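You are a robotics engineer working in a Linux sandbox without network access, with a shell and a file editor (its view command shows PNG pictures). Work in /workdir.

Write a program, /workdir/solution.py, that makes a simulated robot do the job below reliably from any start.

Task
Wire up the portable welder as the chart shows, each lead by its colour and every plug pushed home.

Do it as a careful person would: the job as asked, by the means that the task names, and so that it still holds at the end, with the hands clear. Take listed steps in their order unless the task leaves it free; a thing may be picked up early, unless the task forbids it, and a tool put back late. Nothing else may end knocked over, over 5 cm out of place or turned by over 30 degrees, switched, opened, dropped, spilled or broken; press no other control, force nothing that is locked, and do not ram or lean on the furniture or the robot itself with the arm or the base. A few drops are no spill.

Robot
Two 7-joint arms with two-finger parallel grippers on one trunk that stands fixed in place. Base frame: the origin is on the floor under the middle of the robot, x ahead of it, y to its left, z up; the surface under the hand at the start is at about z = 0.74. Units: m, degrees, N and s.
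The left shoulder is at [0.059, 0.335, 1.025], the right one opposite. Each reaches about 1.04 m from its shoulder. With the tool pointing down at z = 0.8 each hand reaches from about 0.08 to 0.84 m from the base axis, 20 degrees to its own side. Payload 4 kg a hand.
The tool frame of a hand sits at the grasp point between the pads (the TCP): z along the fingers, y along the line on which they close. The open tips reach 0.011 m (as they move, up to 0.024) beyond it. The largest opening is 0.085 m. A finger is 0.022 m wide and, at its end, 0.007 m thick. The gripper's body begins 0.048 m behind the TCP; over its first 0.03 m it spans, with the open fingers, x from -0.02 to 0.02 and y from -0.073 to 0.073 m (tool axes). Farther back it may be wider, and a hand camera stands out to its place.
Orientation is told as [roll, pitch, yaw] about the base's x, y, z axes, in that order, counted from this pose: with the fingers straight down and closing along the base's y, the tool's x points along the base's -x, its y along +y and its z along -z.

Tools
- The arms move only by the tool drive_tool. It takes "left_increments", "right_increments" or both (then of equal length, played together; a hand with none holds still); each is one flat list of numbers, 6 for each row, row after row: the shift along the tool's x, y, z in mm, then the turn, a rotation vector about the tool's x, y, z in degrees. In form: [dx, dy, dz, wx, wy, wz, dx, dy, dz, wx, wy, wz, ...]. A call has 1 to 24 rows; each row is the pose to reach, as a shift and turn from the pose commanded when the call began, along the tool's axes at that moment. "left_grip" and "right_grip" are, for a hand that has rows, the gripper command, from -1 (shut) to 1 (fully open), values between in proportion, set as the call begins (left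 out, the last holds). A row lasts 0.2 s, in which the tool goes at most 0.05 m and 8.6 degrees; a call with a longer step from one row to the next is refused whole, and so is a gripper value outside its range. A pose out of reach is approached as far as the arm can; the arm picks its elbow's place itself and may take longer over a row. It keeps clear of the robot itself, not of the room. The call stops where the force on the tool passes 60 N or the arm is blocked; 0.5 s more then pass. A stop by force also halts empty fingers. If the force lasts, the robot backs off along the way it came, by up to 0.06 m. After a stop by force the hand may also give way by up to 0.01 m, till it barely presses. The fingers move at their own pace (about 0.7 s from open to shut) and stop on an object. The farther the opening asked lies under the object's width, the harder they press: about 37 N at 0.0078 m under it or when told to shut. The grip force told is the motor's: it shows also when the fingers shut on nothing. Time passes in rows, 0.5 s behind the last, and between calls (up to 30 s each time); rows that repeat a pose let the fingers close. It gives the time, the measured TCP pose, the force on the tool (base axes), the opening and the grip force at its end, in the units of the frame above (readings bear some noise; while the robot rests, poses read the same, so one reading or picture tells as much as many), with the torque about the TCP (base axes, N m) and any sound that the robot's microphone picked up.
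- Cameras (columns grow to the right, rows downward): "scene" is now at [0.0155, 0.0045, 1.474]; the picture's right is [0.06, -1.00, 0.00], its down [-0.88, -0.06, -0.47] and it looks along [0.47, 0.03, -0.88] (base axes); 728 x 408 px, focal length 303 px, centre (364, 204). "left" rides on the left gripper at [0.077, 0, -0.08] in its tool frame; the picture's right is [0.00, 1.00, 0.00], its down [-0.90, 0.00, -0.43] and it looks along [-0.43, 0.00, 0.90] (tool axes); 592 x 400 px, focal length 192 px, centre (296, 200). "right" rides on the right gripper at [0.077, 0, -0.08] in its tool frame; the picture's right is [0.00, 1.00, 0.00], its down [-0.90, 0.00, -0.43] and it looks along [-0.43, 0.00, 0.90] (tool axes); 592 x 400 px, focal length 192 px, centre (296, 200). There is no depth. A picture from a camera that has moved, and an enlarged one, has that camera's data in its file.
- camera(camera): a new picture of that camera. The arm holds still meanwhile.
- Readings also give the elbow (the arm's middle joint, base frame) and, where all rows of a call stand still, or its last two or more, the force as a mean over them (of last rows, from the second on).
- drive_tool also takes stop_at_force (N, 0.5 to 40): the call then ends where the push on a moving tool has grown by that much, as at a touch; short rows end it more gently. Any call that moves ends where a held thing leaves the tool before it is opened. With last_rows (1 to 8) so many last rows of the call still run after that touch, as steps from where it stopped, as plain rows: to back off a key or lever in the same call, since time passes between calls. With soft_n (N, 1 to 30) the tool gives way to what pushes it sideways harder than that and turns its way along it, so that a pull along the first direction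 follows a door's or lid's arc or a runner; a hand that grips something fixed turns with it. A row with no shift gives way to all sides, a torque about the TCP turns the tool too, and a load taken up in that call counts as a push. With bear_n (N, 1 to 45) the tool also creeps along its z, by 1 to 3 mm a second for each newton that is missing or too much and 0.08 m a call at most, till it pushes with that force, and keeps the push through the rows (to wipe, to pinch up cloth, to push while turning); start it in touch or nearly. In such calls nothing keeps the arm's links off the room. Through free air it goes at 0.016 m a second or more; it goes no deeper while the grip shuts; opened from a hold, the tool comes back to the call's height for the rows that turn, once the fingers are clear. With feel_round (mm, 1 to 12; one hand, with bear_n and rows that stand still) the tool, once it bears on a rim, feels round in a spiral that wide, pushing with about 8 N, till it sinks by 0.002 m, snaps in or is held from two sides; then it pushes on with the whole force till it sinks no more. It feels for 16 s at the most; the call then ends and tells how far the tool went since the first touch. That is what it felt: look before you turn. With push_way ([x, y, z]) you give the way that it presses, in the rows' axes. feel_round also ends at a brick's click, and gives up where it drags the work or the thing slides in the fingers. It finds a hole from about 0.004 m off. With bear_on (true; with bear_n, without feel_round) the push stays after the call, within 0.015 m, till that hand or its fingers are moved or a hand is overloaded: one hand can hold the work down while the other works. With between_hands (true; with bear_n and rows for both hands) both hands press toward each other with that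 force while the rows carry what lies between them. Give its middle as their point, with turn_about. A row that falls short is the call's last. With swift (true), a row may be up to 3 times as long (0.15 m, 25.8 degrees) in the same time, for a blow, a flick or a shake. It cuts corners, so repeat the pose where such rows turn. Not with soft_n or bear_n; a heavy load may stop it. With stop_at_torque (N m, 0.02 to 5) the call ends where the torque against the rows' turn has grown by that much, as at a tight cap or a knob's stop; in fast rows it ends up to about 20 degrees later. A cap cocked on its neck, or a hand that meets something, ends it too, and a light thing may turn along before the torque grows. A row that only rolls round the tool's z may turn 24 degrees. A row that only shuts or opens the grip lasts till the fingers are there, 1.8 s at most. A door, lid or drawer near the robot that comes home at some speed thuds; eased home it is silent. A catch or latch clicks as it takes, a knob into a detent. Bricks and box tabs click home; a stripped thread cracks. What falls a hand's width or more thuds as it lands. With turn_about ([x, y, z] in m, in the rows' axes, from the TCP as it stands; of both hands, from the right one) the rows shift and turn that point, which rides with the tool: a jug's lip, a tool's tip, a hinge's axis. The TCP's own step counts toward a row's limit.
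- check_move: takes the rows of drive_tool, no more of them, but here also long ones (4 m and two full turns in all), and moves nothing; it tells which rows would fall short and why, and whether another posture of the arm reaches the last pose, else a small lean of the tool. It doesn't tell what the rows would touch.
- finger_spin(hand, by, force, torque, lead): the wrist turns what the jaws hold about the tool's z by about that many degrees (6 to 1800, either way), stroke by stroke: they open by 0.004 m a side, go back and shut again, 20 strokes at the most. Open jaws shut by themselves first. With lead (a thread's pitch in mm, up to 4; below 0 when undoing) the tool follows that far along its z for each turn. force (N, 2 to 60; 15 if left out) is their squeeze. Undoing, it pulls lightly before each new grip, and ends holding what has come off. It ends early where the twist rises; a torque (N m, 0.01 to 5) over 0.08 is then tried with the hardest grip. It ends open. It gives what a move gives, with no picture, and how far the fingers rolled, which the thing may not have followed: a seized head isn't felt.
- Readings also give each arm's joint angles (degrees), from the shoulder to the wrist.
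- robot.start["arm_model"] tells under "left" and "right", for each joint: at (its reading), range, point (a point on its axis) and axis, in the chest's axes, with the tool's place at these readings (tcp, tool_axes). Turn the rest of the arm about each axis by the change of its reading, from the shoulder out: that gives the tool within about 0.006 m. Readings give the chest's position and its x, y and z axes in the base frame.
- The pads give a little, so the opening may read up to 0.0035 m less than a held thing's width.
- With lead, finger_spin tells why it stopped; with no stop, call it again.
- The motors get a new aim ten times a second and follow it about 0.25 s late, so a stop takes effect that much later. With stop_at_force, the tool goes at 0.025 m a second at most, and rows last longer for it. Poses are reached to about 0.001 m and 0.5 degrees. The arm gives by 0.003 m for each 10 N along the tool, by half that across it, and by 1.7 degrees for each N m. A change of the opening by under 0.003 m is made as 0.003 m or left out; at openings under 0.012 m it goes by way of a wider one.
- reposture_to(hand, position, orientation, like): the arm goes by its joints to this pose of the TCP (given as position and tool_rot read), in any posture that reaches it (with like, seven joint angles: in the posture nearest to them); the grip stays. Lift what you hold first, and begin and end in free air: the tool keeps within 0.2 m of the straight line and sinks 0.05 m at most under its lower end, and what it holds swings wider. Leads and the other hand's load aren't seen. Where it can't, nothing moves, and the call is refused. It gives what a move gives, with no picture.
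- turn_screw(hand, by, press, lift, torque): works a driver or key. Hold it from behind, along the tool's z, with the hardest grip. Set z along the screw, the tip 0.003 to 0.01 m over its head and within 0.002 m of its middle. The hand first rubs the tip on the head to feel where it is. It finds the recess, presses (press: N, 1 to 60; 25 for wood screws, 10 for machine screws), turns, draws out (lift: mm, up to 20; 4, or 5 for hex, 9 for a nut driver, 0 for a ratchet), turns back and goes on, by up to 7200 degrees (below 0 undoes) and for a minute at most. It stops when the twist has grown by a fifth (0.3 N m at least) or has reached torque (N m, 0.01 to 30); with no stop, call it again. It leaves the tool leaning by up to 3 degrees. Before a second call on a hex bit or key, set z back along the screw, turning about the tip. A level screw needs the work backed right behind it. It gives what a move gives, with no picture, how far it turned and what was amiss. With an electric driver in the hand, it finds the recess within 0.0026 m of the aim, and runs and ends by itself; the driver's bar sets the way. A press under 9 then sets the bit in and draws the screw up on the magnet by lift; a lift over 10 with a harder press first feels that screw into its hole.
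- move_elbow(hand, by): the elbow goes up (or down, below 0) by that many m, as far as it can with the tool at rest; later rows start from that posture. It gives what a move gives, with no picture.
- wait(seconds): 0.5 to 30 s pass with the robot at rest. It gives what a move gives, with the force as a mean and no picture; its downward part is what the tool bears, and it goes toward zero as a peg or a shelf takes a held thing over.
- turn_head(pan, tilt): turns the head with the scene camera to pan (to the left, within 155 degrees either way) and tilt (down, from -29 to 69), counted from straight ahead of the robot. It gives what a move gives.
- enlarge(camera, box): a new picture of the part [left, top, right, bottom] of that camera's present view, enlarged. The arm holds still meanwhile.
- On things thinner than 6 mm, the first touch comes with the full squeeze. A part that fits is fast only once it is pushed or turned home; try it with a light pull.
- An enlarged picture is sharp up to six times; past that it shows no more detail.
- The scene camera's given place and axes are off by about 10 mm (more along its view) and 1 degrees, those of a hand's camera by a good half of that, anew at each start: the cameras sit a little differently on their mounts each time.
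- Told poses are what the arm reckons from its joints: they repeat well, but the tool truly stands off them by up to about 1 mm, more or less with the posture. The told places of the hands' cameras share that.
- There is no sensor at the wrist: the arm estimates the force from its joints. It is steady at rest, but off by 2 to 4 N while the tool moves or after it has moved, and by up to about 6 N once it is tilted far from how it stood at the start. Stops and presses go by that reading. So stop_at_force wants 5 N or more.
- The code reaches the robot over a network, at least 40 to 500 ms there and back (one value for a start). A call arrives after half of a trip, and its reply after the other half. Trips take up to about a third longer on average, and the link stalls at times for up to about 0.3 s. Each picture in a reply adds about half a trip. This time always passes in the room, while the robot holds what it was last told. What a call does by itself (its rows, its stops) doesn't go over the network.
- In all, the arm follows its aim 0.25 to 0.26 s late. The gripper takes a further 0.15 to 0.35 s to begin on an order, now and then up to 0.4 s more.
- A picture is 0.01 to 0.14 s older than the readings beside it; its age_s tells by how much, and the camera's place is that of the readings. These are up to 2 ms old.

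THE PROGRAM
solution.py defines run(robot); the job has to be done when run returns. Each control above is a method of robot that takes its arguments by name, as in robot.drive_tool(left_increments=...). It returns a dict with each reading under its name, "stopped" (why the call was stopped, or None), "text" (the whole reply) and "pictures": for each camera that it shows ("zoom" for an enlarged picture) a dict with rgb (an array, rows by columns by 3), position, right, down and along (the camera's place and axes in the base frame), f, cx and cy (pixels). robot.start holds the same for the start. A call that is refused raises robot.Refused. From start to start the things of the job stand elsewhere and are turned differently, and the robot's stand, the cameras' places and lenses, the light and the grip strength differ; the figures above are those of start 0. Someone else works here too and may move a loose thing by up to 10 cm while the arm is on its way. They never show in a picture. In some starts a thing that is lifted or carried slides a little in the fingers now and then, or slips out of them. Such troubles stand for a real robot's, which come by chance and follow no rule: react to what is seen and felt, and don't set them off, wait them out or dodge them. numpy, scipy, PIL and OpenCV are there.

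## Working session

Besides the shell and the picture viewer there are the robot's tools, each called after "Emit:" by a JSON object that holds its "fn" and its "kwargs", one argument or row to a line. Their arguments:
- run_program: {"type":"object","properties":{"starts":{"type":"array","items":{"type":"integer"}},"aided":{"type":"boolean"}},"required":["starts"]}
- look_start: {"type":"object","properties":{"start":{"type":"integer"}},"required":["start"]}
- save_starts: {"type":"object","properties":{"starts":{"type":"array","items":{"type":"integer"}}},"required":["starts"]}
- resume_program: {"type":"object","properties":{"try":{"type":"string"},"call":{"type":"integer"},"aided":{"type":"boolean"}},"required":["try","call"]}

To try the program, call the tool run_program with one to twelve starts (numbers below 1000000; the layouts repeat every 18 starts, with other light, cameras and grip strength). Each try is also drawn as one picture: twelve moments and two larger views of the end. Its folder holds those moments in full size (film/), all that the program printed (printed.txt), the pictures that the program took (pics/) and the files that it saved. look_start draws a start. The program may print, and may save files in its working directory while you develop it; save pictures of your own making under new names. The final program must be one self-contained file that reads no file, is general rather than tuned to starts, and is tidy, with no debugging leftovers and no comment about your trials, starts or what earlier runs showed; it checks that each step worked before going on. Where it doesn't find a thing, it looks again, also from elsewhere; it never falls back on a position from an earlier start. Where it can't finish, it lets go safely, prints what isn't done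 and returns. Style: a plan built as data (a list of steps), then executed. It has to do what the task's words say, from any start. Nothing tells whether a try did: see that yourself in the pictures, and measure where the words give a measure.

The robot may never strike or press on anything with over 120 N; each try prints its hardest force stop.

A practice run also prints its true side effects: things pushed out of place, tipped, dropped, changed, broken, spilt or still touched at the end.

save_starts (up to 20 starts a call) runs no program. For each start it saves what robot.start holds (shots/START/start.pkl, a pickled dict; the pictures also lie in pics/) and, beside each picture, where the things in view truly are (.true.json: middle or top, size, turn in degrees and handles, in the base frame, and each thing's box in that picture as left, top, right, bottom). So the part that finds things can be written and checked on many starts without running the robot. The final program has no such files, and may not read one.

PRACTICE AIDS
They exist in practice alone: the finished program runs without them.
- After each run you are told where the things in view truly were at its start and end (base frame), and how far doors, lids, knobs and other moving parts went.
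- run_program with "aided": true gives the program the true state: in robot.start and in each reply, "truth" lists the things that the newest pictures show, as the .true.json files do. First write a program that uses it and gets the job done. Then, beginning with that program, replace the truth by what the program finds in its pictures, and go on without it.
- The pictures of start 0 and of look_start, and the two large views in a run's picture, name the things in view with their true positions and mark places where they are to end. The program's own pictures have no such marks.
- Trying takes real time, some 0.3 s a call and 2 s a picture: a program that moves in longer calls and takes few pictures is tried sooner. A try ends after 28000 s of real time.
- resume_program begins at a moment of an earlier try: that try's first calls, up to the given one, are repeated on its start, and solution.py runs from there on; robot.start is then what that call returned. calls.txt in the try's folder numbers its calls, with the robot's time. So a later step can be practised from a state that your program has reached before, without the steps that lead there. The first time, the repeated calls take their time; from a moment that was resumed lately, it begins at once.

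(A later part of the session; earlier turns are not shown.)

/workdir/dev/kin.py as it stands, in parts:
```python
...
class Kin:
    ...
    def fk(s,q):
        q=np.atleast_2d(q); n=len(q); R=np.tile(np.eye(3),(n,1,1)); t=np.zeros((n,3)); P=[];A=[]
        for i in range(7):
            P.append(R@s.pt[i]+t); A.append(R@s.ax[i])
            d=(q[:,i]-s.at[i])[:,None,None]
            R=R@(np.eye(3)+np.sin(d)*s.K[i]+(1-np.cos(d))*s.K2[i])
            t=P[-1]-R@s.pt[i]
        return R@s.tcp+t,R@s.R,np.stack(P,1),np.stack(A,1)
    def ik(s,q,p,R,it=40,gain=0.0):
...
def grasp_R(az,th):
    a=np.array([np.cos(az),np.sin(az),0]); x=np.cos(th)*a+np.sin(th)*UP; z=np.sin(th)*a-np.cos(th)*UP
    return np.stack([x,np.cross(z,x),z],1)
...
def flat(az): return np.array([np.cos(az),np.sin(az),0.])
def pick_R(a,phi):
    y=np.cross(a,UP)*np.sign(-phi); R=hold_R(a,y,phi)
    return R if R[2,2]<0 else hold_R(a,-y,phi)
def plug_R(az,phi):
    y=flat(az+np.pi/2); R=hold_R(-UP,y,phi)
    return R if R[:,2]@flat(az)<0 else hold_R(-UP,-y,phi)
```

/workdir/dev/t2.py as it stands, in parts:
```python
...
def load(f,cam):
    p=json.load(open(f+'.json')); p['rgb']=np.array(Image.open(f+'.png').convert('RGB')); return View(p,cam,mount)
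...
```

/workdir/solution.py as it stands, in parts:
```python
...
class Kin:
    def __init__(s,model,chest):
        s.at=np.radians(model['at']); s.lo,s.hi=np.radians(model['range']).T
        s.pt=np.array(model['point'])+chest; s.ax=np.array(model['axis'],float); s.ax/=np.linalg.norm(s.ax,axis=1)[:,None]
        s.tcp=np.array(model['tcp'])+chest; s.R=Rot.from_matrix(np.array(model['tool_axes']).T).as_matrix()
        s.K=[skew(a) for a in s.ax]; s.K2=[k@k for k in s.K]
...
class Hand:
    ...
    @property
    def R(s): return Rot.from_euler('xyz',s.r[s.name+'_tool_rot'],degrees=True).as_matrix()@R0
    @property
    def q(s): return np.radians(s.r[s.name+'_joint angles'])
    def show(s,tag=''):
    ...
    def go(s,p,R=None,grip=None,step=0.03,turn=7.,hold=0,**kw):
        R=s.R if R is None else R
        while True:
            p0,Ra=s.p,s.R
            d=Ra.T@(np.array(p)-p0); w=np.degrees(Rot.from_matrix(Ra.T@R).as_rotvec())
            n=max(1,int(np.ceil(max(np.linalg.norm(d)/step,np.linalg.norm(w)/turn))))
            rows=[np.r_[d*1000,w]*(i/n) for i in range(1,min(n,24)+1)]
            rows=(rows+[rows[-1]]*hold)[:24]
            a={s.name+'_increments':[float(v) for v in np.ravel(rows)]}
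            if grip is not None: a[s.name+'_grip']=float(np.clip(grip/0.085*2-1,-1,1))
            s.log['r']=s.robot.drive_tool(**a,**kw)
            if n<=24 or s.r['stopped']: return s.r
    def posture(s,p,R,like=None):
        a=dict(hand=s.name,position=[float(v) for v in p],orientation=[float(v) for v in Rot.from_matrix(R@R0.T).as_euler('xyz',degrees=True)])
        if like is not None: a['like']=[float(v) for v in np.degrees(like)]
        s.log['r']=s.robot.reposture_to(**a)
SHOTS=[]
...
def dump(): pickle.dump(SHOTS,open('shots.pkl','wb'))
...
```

View /workdir/v/a.png

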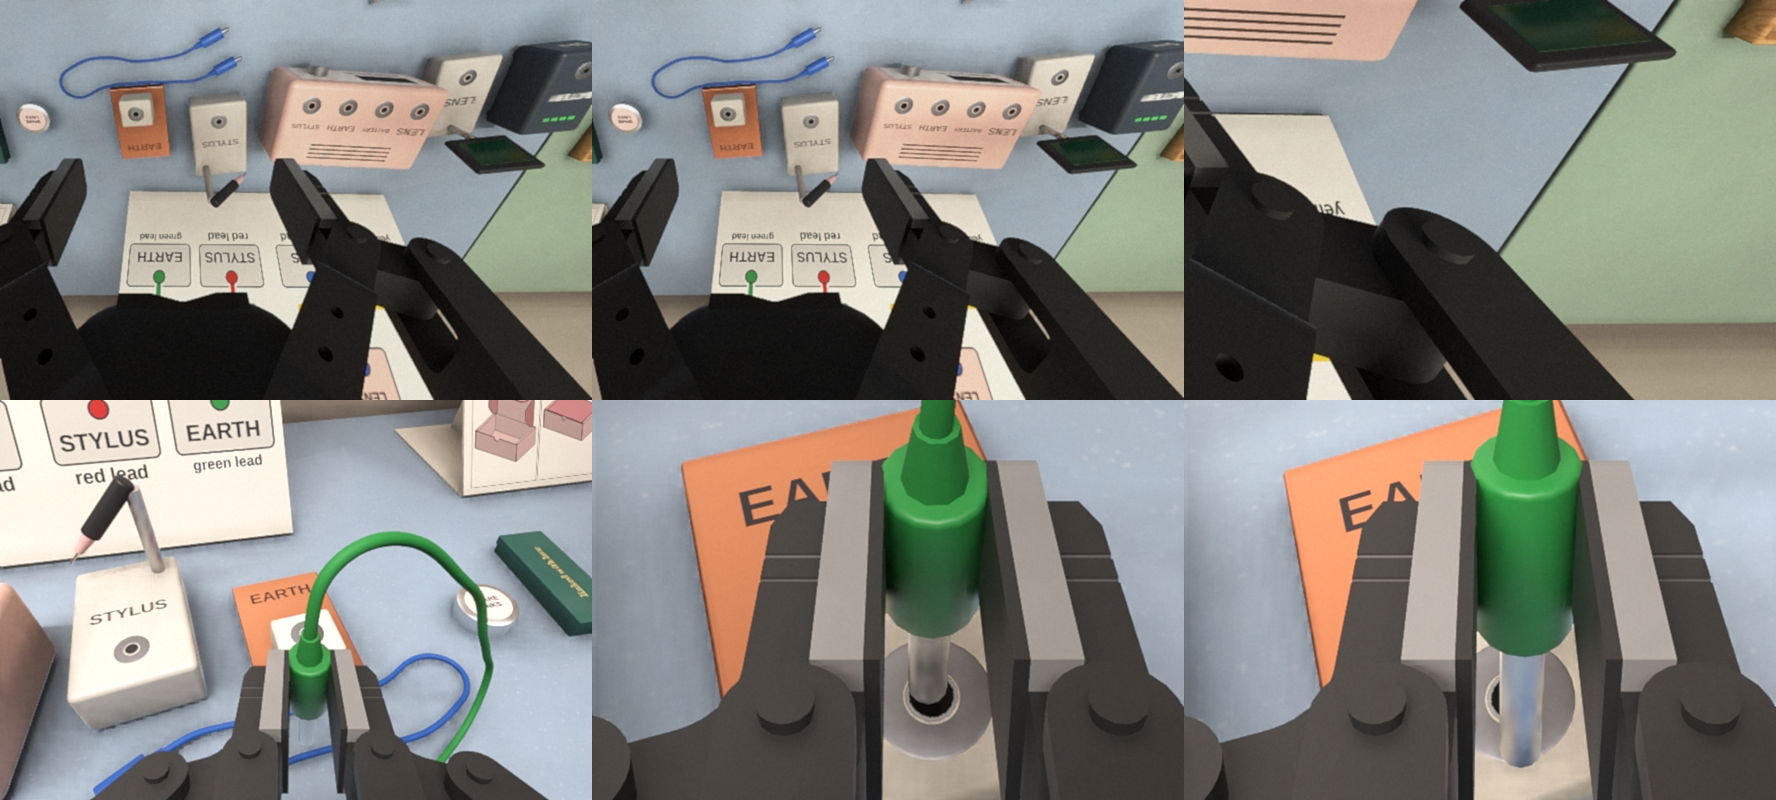

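```bash
cd /workdir/dev && cat > t3.py <<'EOF'
import pickle
from kin import *
D=np.radians
st=pickle.load(open('../shots/0/start.pkl','rb'))
k=Kin(st['arm_model']['left'],np.array(st['chest position']))
def follow(q,p1,R1,n=30):
    p0,R0,_,_=k.fk(q); p0=p0[0];R0=R0[0]; w=Rot.from_matrix(R0.T@R1).as_rotvec(); mn=999
    for t in np.arange(1,n+1)/n:
        q,e,P=k.ik(q,p0+(np.array(p1)-p0)*t,R0@Rot.from_rotvec(w*t).as_matrix(),3); mn=min(mn,abs(np.degrees(q[0,5])))
    print(np.degrees(q).round(),e,round(mn)); return q
R=pick_R(flat(D(93.5)),D(-70))
q=follow(D([-10.9,24.3,-38,81.4,14.9,79.4,152.6]),[0.3185,-0.1291,0.918],R); print([65,50,1,56,7,93,21])
q=follow(D([65,54,1,61,6,83,20]),[0.3875,-0.2248,0.8635],plug_R(D(168),D(-70))); print([79,58,-9,95,100,71,-151])
q=follow(D([58,56,-16,61,21,85,10]),[0.3875,-0.2248,0.8635],plug_R(D(168),D(-70))); print([83,58,-4,96,98,67,-151])
q=follow(D([10,32,-66,82,29,85,15]),[0.449,0.3805,1.0808],pick_R(flat(D(60)),-np.pi/2)); print([-58,38,-92,86,38,94,88])
for p,az,t in (((0.36,0.50,1.08),90,0),((0.36,0.50,1.08),90,-15),((0.36,0.45,1.08),100,-15),((0.40,0.50,1.08),-90,30)):
  for j3 in (-40,0,40):
    q,e,P=k.ik(D([-30-j3,15,j3,90,0,75,-30]),np.array(p),grasp_R(D(az),D(t)),40); print(p,az,t,np.degrees(q).round(),e.round(4),P[0,3].round(2))
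EOF
python3 t3.py
```

```text
[[ 59.  51. -14.  56.  17.  94.  15.]] [4.81621898e-08] 73
[65, 50, 1, 56, 7, 93, 21]
[[123.  83.  73.  97.  -8.  15. -82.]] [5.049493e-08] 8
[79, 58, -9, 95, 100, 71, -151]
[[ 120.   76.   63.   97.   35.   18. -120.]] [9.78286382e-08] 11
[83, 58, -4, 96, 98, 67, -151]
[[-57.  38. -93.  86.  38.  95.  88.]] [1.06650289e-08] 84
[-58, 38, -92, 86, 38, 94, 88]
(0.36, 0.5, 1.08) 90 0 [[-37.   5.  -8.  95.   1.  80. -61.]] [0.] [0.09 0.36 1.44]
(0.36, 0.5, 1.08) 90 0 [[-26.   5.   4.  95.  -0.  80. -60.]] [0.] [0.09 0.35 1.44]
(0.36, 0.5, 1.08) 90 0 [[-25.   5.   5.  95.  -0.  80. -60.]] [0.] [0.09 0.35 1.44]
(0.36, 0.5, 1.08) 90 -15 [[-42.  11.  -3.  89. -11.  89. -49.]] [0.] [0.12 0.39 1.44]
(0.36, 0.5, 1.08) 90 -15 [[-35.  11.   6.  90. -12.  89. -48.]] [0.] [0.12 0.38 1.44]
(0.36, 0.5, 1.08) 90 -15 [[-30.  11.  13.  90. -13.  90. -46.]] [0.] [0.13 0.38 1.44]
(0.36, 0.45, 1.08) 100 -15 [[-41.   6.  -6.  96. -13.  85. -64.]] [0.] [0.09 0.36 1.44]
(0.36, 0.45, 1.08) 100 -15 [[-31.   5.   5.  96. -14.  85. -62.]] [0.] [0.09 0.36 1.44]
(0.36, 0.45, 1.08) 100 -15 [[-27.   5.   9.  97. -14.  85. -62.]] [0.] [0.09 0.35 1.44]
(0.4, 0.5, 1.08) -90 30 [[-46.  23.  -3.  79. -21.  99. 133.]] [0.] [0.17 0.45 1.41]
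(0.4, 0.5, 1.08) -90 30 [[-56.  24. -19.  79. -16.  97. 128.]] [0.] [0.15 0.47 1.41]
(0.4, 0.5, 1.08) -90 30 [[  -1.   46.   91.   79.  -49.  117. -175.]] [0.1473] [0.37 0.35 1.31]
```

```bash
cd /workdir/dev && cat > p1.py <<'EOF'
"""Wire up the portable welder: both plugs of each lead go into the sockets that the chart gives for its colour.

A plug is taken from above, across its body, and turned pin down so that the hand's camera looks
over it at the socket. The cameras are first calibrated on the sockets themselves.
"""
from dataclasses import dataclass

import cv2
import numpy as np
from scipy.optimize import least_squares
from scipy.spatial.transform import Rotation as Rot

UP = np.array([0.0, 0.0, 1.0])
TOOL_DOWN = np.diag([-1.0, 1.0, -1.0])
HANDS = ("left", "right")
SIDE = {"left": 1.0, "right": -1.0}
ROUGH_TABLE = 0.74
rad = np.radians

# Plugs: a cylindrical body with a tapered boot behind it and a pin in front.
BODY_R, BODY_L, BODY_ROUNDING = 0.007, 0.028, 0.0008
BOOT_L, BOOT_R = 0.010, (0.004, 0.0025)
PIN_L = {"red": 0.030, "green": 0.030, "yellow": 0.0095, "blue": 0.0095}
HUE = {"red": 0.0, "yellow": 45.0, "green": 127.0, "blue": 220.0}
CHROMA = {"red": (1, -0.5, -0.5), "yellow": (0.5, 0.5, -1), "green": (-0.5, 1, -0.5), "blue": (-0.5, -0.5, 1)}

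# Devices: the sockets' height, and blocks (front, back, half width, height) about the sockets' middle.
SOCKET_HEIGHT = {"welder": 0.072, "battery": 0.050, "lens": 0.028, "stylus": 0.040, "earth": 0.040}
SOCKET_PITCH = 0.042
BLOCKS = {
    "welder": [(-0.028, 0.083, 0.092, 0.072), (-0.040, 0.0, 0.080, 0.048)],
    "battery": [(-0.025, 0.086, 0.036, 0.050)],
    "lens": [(-0.025, 0.086, 0.036, 0.028), (0.045, 0.090, 0.038, 0.110)],
    "stylus": [(-0.025, 0.086, 0.036, 0.040), (0.035, 0.088, 0.038, 0.115)],
    "earth": [(-0.026, 0.085, 0.036, 0.014), (-0.020, 0.020, 0.020, 0.040)],
}


class Trouble(Exception):
    """A step could not be done this time."""


# ---------------------------------------------------------------- geometry

def unit(v):
    return v / np.maximum(np.linalg.norm(v, axis=-1, keepdims=True), 1e-12)


def level(azimuth):
    return np.array([np.cos(azimuth), np.sin(azimuth), 0.0])


def turn(rotvec):
    return Rot.from_rotvec(rotvec).as_matrix()


def tool_axes(camera_azimuth, tilt=0.0):
    """The fingers point down, tilted toward the side on which the camera rides (degrees)."""
    way, tilt = level(rad(camera_azimuth)), rad(tilt)
    x, z = np.cos(tilt) * way + np.sin(tilt) * UP, np.sin(tilt) * way - np.cos(tilt) * UP
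    return np.stack([x, np.cross(z, x), z], 1)


def between(a, b, step, swing):
    """Poses from a (left out) to b, at most step metres and swing degrees apart."""
    spin = Rot.from_matrix(a[1].T @ b[1]).as_rotvec()
    count = int(np.ceil(max(np.linalg.norm(b[0] - a[0]) / step, np.linalg.norm(spin) / rad(swing), 1e-6)))
    return [(a[0] + (b[0] - a[0]) * t, a[1] @ turn(spin * t)) for t in np.arange(1, count + 1) / count]


def plane_grid(centre, half_x, half_y, step):
    x, y = (np.arange(-round(h / step), round(h / step) + 1) * step for h in (half_x, half_y))
    x, y = np.meshgrid(x, y, indexing="ij")
    return np.stack([x, y, 0 * x], -1) + centre


class Chain:
    """Forward and inverse kinematics of one arm, for many postures at once."""

    def __init__(self, model, chest):
        self.at = rad(model["at"])
        self.low, self.high = rad(model["range"]).T
        self.points, self.axes = np.array(model["point"]) + chest, unit(np.array(model["axis"], float))
        self.tcp = np.array(model["tcp"]) + chest
        self.tool = Rot.from_matrix(np.array(model["tool_axes"]).T).as_matrix()

    def forward(self, q):
        rot, shift, points, axes = np.tile(np.eye(3), (len(q), 1, 1)), np.zeros((len(q), 3)), [], []
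        for i, (point, axis) in enumerate(zip(self.points, self.axes)):
            points.append(rot @ point + shift)
            axes.append(rot @ axis)
            rot = rot @ turn((q[:, i] - self.at[i])[:, None] * axis)
            shift = points[-1] - rot @ point
        return rot @ self.tcp + shift, rot @ self.tool, np.stack(points, 1), np.stack(axes, 1)

    def solve(self, q, position, axes, rounds=30):
        """Postures near q that reach the pose, how far each misses it, and the places of their joints."""
        for _ in range(rounds + 1):
            tcp, rot, points, ways = self.forward(q)
            miss = np.concatenate([position - tcp, 0.3 * Rot.from_matrix(axes @ rot.transpose(0, 2, 1)).as_rotvec()], 1)
            jac = np.concatenate([np.cross(ways, tcp[:, None] - points), 0.3 * ways], 2)
            step = (jac @ np.linalg.solve(jac.transpose(0, 2, 1) @ jac + 1e-4 * np.eye(6), miss[..., None]))[..., 0]
            q = np.clip(q + step * np.minimum(1, 0.4 / (np.abs(step).max(1, keepdims=True) + 1e-9)), self.low, self.high)
        return q, np.linalg.norm(miss, axis=1), points

    def margin(self, q):
        return np.degrees(np.minimum(q - self.low, self.high - q).min(-1))


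# ---------------------------------------------------------------- pictures

class View:
    """One picture. Its camera's pose is the told one, corrected by that camera's entry in mounts."""

    def __init__(self, picture, camera, mounts):
        self.rgb, self.camera, self.mounts = picture["rgb"], camera, mounts
        self.f, self.centre = picture["f"], np.array([picture["cx"], picture["cy"]]) - 0.5
        self.told_place = np.array(picture["position"])
        self.told_axes = Rot.from_matrix(np.stack([picture[k] for k in ("right", "down", "along")], 1)).as_matrix()
        self.maps = {}

    def pose(self, mount=None):
        mount = self.mounts[self.camera] if mount is None else mount
        return self.told_place + self.told_axes @ mount[:3], self.told_axes @ turn(mount[3:])

    def project(self, points, mount=None):
        place, axes = self.pose(mount)
        local = (points - place) @ axes
        return self.centre + self.f * local[..., :2] / np.maximum(local[..., 2:], 1e-3)

    def ray(self, pixels):
        place, axes = self.pose()
        flat = (np.asarray(pixels, float) - self.centre) / self.f
        return place, unit(np.concatenate([flat, np.ones_like(flat[..., :1])], -1) @ axes.T)

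    def at_height(self, pixels, z):
        place, way = self.ray(pixels)
        return place + way * (z - place[2]) / np.minimum(way[..., 2:], -1e-3)

    def pixel_size(self, point):
        place, axes = self.pose()
        return max((point - place) @ axes[:, 2], 1e-3) / self.f

    def inside(self, pixels):
        return np.all((pixels >= 0) & (pixels <= np.array(self.rgb.shape[1::-1]) - 1), -1)

    def read(self, pixels, image=None):
        image = self.rgb.astype(np.float32) if image is None else image
        flat = np.clip(pixels, -1, 2000).astype(np.float32).reshape(-1, pixels.shape[-2], 2)
        values = cv2.remap(image, flat, None, cv2.INTER_LINEAR, borderMode=cv2.BORDER_REPLICATE)
        return values.reshape(pixels.shape[:-1] + image.shape[2:])

    def chroma(self, colour):
        return self.rgb.astype(np.float32) @ np.float32(CHROMA[colour])

    def likeness(self, colour):
        """For each pixel, from 0 to 1, how much it looks like that lead's plastic."""
        if colour not in self.maps:
            smooth = cv2.GaussianBlur(self.rgb.astype(np.float32), (0, 0), 0.7)
            hue, saturation, value = cv2.split(cv2.cvtColor(smooth, cv2.COLOR_RGB2HSV))
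            off = np.abs((hue - HUE[colour] + 180) % 360 - 180) / (24.0 if colour in ("green", "blue") else 12.0)
            self.maps[colour] = (np.clip(2.0 - 1.5 * off, 0, 1) * np.clip((saturation - 0.33) / 0.14, 0, 1)
                                 * np.clip((saturation * value - 10) / 10, 0, 1))
        return self.maps[colour]


# ---------------------------------------------------------------- sockets

def ring_peaks(view, centre, half_x, half_y, count):
    """The likeliest places, on the level plane through centre, of a washer with a hole in its middle."""
    step = 0.0007
    grid = plane_grid(centre, half_x + 0.014, half_y + 0.014, step)
    pixels = view.project(grid)
    image = cv2.GaussianBlur(np.log(view.read(pixels) + 25), (0, 0), 1.0)
    gx, gy = np.gradient(image, axis=(0, 1))
    parts = [(gx * gx - gy * gy).sum(-1), (2 * gx * gy).sum(-1), (gx * gx + gy * gy).sum(-1)]
    parts = [p / np.sqrt(parts[2] + 1e-4) for p in parts]
    x, y = np.mgrid[-18:19, -18:19] * step
    radius, angle = np.hypot(x, y), 2 * np.arctan2(y, x)
    score = 0
    for low, high in ((0.002, 0.0055), (0.0085, 0.0118)):
        band = (radius > low) & (radius < high)
        cos, sin, total = (cv2.filter2D(p, -1, (band * k / band.sum()).astype(np.float32))
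                           for p, k in zip(parts, (np.cos(angle), np.sin(angle), 1.0)))
        score = score + (cos + sin) / (total + 0.015)
    score = score * cv2.erode(view.inside(pixels).astype(np.uint8), np.ones((31, 31)), borderValue=0)
    rows, columns = np.nonzero((score == cv2.dilate(score, np.ones((21, 21)))) & (score > 0.45))
    return [grid[rows[i], columns[i]] for i in np.argsort(-score[rows, columns])[:count]]


def ring_centre(view, guess):
    """The exact middle of a socket near guess, or None where the pattern there is not concentric."""
    centre = np.array(guess, float)
    for sharpness in (1, 3, 5, 7):
        grid = plane_grid(centre, 0.0135, 0.0135, 0.00025)
        image = cv2.GaussianBlur(np.log(view.read(view.project(grid)) + 25), (0, 0), 1.0)
        gx, gy = np.gradient(image, axis=(0, 1))
        dx, dy = (grid - centre)[..., 0], (grid - centre)[..., 1]
        radius = np.hypot(dx, dy) + 1e-9
        radial, energy = (gx * dx[..., None] + gy * dy[..., None]) / radius[..., None], gx * gx + gy * gy + 1e-12
        weight = ((radius > 0.0015) & (radius < 0.012))[..., None] * (radial ** 2 / energy) ** sharpness
        xx, xy, yy = (weight * gy * gy).sum(-1), -(weight * gx * gy).sum(-1), (weight * gx * gx).sum(-1)
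        normal = np.array([[xx.sum(), xy.sum()], [xy.sum(), yy.sum()]]) + 1e-12 * np.eye(2)
        centre[:2] += np.linalg.solve(normal, [(xx * dx + xy * dy).sum(), (xy * dx + yy * dy).sum()])
    bins = (radius / 0.0004).astype(int)
    sizes = np.maximum(np.bincount(bins.ravel()), 1)
    profile = np.stack([np.bincount(bins.ravel(), radial[..., k].ravel()) / sizes for k in range(3)], -1)
    hole, rim = ((profile[bins[band]] ** 2).sum() / energy[band].sum()
                 for band in ((radius > 0.0015) & (radius < 0.006), (radius > 0.008) & (radius < 0.012)))
    return centre if min(hole, rim) > 0.2 and hole + rim > 0.85 else None


def find_sockets(view, centre, half_x, half_y, count=14):
    found = (ring_centre(view, guess) for guess in ring_peaks(view, centre, half_x, half_y, count))
    return [place for place in found if place is not None]


def socket_row(places):
    """Four of the places that stand in a line at the welder's pitch, from left to right, or None."""
    for first in places:
        for last in places:
            if first[1] > last[1] and abs(np.linalg.norm(last - first) / (3 * SOCKET_PITCH) - 1) < 0.12:
                wanted = np.linspace(first, last, 4)
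                row = np.array([min(places, key=lambda p: np.linalg.norm(p - w)) for w in wanted])
                if np.abs(row - wanted).max() < 0.003:
                    return row
    return None


def adjust(mounts, points, sightings):
    """Fit the cameras' mounts (in place) and the points to sightings (view, point's index, pixel).

    Gives the points and by how much each sighting misses, in metres.
    """
    cameras = list(mounts)
    groups = {}
    for number, (view, _, _) in enumerate(sightings):
        groups.setdefault(view, []).append(number)
    index, pixels = np.array([s[1] for s in sightings]), np.array([s[2] for s in sightings])
    sizes = np.array([view.pixel_size(points[i]) for view, i, _ in sightings])[:, None]

    def residuals(x):
        trial, places = x[:6 * len(cameras)].reshape(-1, 6), x[6 * len(cameras):].reshape(-1, 3)
        seen = np.zeros_like(pixels)
        for view, numbers in groups.items():
            seen[numbers] = view.project(places[index[numbers]], trial[cameras.index(view.camera)])
        return np.concatenate([((seen - pixels) * sizes).ravel() / 0.0004,
                               (trial / np.repeat([0.010, 0.015], 3)).ravel(), (places - points).ravel() / 0.03])

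    start = np.concatenate([np.ravel([mounts[c] for c in cameras]), points.ravel()])
    fit = least_squares(residuals, start, loss="soft_l1", x_scale=0.001)
    mounts.update(zip(cameras, fit.x[:6 * len(cameras)].reshape(-1, 6)))
    misses = np.linalg.norm(fit.fun[:pixels.size].reshape(-1, 2), axis=1) * 0.0004
    return fit.x[6 * len(cameras):].reshape(-1, 3), misses
EOF
cat > p3.py <<'EOF'


# ---------------------------------------------------------------- the robot

class Arm:
    """One arm's readings and moves. A pose is a pair: the TCP's position and the tool's axes."""

    def __init__(self, rig, name):
        self.rig, self.name, self.side = rig, name, SIDE[name]
        start = rig.robot.start
        self.chain = Chain(start["arm_model"][name], np.array(start["chest position"]))
        view, (position, axes) = View(start["pictures"][name], name, rig.mounts), self.pose
        self.seat = axes.T @ (view.told_place - position), axes.T @ view.told_axes

    def reading(self, name):
        return np.array(self.rig.state[f"{self.name}_{name}"])

    @property
    def pose(self):
        return self.reading("position"), Rot.from_euler("xyz", self.reading("tool_rot"), degrees=True).as_matrix() @ TOOL_DOWN

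    @property
    def joints(self):
        return rad(self.reading("joint angles"))

    def pose_in(self, view):
        """The tool's pose at the moment of a picture of its own camera."""
        axes = view.told_axes @ self.seat[1].T
        return view.told_place - axes @ self.seat[0], axes

    def rows(self, base, poses):
        rows = [np.r_[1000 * base[1].T @ (p - base[0]), Rot.from_matrix(base[1].T @ axes).as_rotvec(degrees=True)]
                for p, axes in poses]
        return {f"{self.name}_increments": np.ravel(rows).tolist()}

    def move(self, *waypoints, opening=None, step=0.04, swing=8.0, rest=2, **options):
        """Go through the waypoints in straight lines. Gives why the robot stopped, or None."""
        poses = [self.pose]
        for waypoint in waypoints:
            poses += between(poses[-1], waypoint, step, swing)
        poses += poses[-1:] * rest
        if opening is not None:
            options[f"{self.name}_grip"] = float(np.clip(2 * opening / 0.085 - 1, -1, 1))
        for first in range(1, len(poses), 24):
            stopped = self.rig.call("drive_tool", **self.rows(poses[first - 1], poses[first:first + 24]), **options)
            if stopped:
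                return stopped
        return None

    def shift(self, by, **options):
        position, axes = self.pose
        return self.move((position + by, axes), **options)

    def go(self, *waypoints, **options):
        """A move through free air, which has to arrive."""
        stopped = self.move(*waypoints, **options)
        if stopped or not self.is_at(waypoints[-1]):
            raise Trouble(f"the {self.name} hand did not get where it was sent: {stopped or 'it fell short'}")

    def is_at(self, pose, within=0.006):
        position, axes = self.pose
        return np.linalg.norm(position - pose[0]) < within and Rot.from_matrix(axes.T @ pose[1]).magnitude() < rad(3)

    def can_go(self, *waypoints):
        poses = [self.pose]
        for waypoint in waypoints:
            poses += between(poses[-1], waypoint, 1.0, 60.0)
        try:
            return "fall short" not in self.rig.robot.check_move(**self.rows(poses[0], poses[1:]))["text"]
        except self.rig.robot.Refused:
            return False

    def reposture(self, pose, like):
        """Go to the pose by the joints, in the posture nearest to like. Tells whether it got there."""
        orientation = Rot.from_matrix(pose[1] @ TOOL_DOWN).as_euler("xyz", degrees=True)
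        try:
            self.rig.call("reposture_to", hand=self.name, position=pose[0].tolist(), orientation=orientation.tolist(),
                          like=np.degrees(like).tolist())
        except self.rig.robot.Refused:
            return False
        return self.is_at(pose)


class Rig:
    """The robot as a whole: its newest readings, its arms and its cameras."""

    def __init__(self, robot):
        self.robot, self.state, self.heard = robot, robot.start, ""
        self.mounts = {camera: np.zeros(6) for camera in ("scene",) + HANDS}
        self.scene = robot.start["pictures"]["scene"]
        self.arms = {name: Arm(self, name) for name in HANDS}

    def call(self, tool, **arguments):
        self.state = getattr(self.robot, tool)(**arguments)
        self.heard += " " + str(self.state.get("heard", ""))
        return self.state["stopped"]

    def turn_head(self, pan, tilt):
        self.call("turn_head", pan=pan, tilt=tilt)
        self.scene = self.robot.camera(camera="scene")["pictures"]["scene"]

    def look(self, camera, point, focal):
        """A new picture round the point, enlarged to about that focal length in pixels."""
        whole = View(self.scene if camera == "scene" else self.robot.start["pictures"][camera], camera, self.mounts)
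        if camera != "scene":
            (position, axes), seat = self.arms[camera].pose, self.arms[camera].seat
            whole.told_place, whole.told_axes = position + axes @ seat[0], axes @ seat[1]
        size = np.array(whole.rgb.shape[1::-1], float)
        half = size / 2 / np.clip(focal / whole.f, 1.05, 6.0)
        middle = np.clip(whole.project(np.asarray(point)), half, size - half)
        box = np.round(np.r_[middle - half, middle + half]).astype(int).tolist()
        return View(self.robot.enlarge(camera=camera, box=box)["pictures"]["zoom"], camera, self.mounts)
EOF
cat > dbg.py <<'EOF'


import pickle as _pk
_V=[]
_look=Rig.look
def _look2(self,camera,point,focal):
    v=_look(self,camera,point,focal)
    import sys
    _V.append(dict(rgb=v.rgb,cam=camera,f=v.f,cx=v.centre[0]+.5,cy=v.centre[1]+.5,position=v.told_place,right=v.told_axes[:,0],down=v.told_axes[:,1],along=v.told_axes[:,2],point=np.array(point),by=sys._getframe(1).f_code.co_name,t=self.state['time_s'],mounts={k:m.copy() for k,m in self.mounts.items()},state={k:x for k,x in self.state.items() if k not in('pictures','arm_model','text')},seat={k:a.seat for k,a in self.arms.items()}))
    return v
Rig.look=_look2
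_run=run
def run(robot):
    try: _run(robot)
    finally: _pk.dump(_V,open('views.pkl','wb'))
EOF
cat > e5.py <<'EOF'


def run(robot):
    rig=Rig(robot)
    def park(arm):
        s=arm.side; pose=(np.array([0.36,0.50*s,1.08]),tool_axes(90*s,-10))
        like=rad([-36,10,0,90,-8,85,-52])
        ok=arm.reposture(pose,like); print(arm.name,'park',ok,arm.reading('joint angles'),rig.state['time_s'])
        if not ok: arm.move(pose); print(arm.pose[0],arm.reading('joint angles'))
    for arm in rig.arms.values():
        p,R=arm.pose; arm.move((np.array([0.38,arm.side*max(0.3,arm.side*p[1]),1.10]),R))
    for arm in rig.arms.values(): park(arm)
    row=None
    for y in (0,0.28,-0.28):
        v=rig.look('scene',[0.43,y,0.78],900)
        if row is None: row=socket_row(find_sockets(v,np.array([0.5,y,0.812]),0.2,0.3))
    print(row); W=row.mean(0)
    for h in HANDS: rig.look(h,[W[0]-0.08,W[1]+0.1*SIDE[h],0.76],450)
    for arm in rig.arms.values():
        s=arm.side
        for off,az,tilt in (((-0.03,0,0.17),90,0),((-0.09,0,0.16),0,0),((-0.03,0,0.16),-80,0),((-0.13,0,0.11),-20,45)):
            pose=(W+off,tool_axes(az*s,tilt)); c=arm.can_go(pose); st=arm.move(pose); print(c,st,arm.is_at(pose),arm.reading('joint angles'))
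            rig.look(arm.name,W,260)
        arm.move((W+(-0.13,0.1*s,0.25),tool_axes(0,0))); park(arm)
    if abs(W[0]-0.464)<0.02 and robot.start['head pan, tilt'][0]==3.7:
        arm=rig.arms['right']; P=np.array([0.36,0.0,0.92])
        for R in (tool_axes(90,60),tool_axes(90,60)@turn([0,0,rad(90)])):
            print(arm.move((P,R),opening=0.03),arm.reading('joint angles')); rig.look('scene',P-R[:,2]*0.09,1300); rig.look('left',P-R[:,2]*0.09,900)
        print(rig.robot.check_move(right_increments=[0,0,1,0,0,0])['text'])
    print(pickle_truth(robot))
def pickle_truth(robot): return ''
EOF
cat p1.py p3.py e5.py dbg.py > ../solution.py; python3 -c "
import pickle,numpy as np
for s in (0,3,13,17):
    m=pickle.load(open(f'../shots/{s}/start.pkl','rb'))['arm_model']; print(m['left']['range']==m['right']['range'])"
```

```text
True
True
True
True
```

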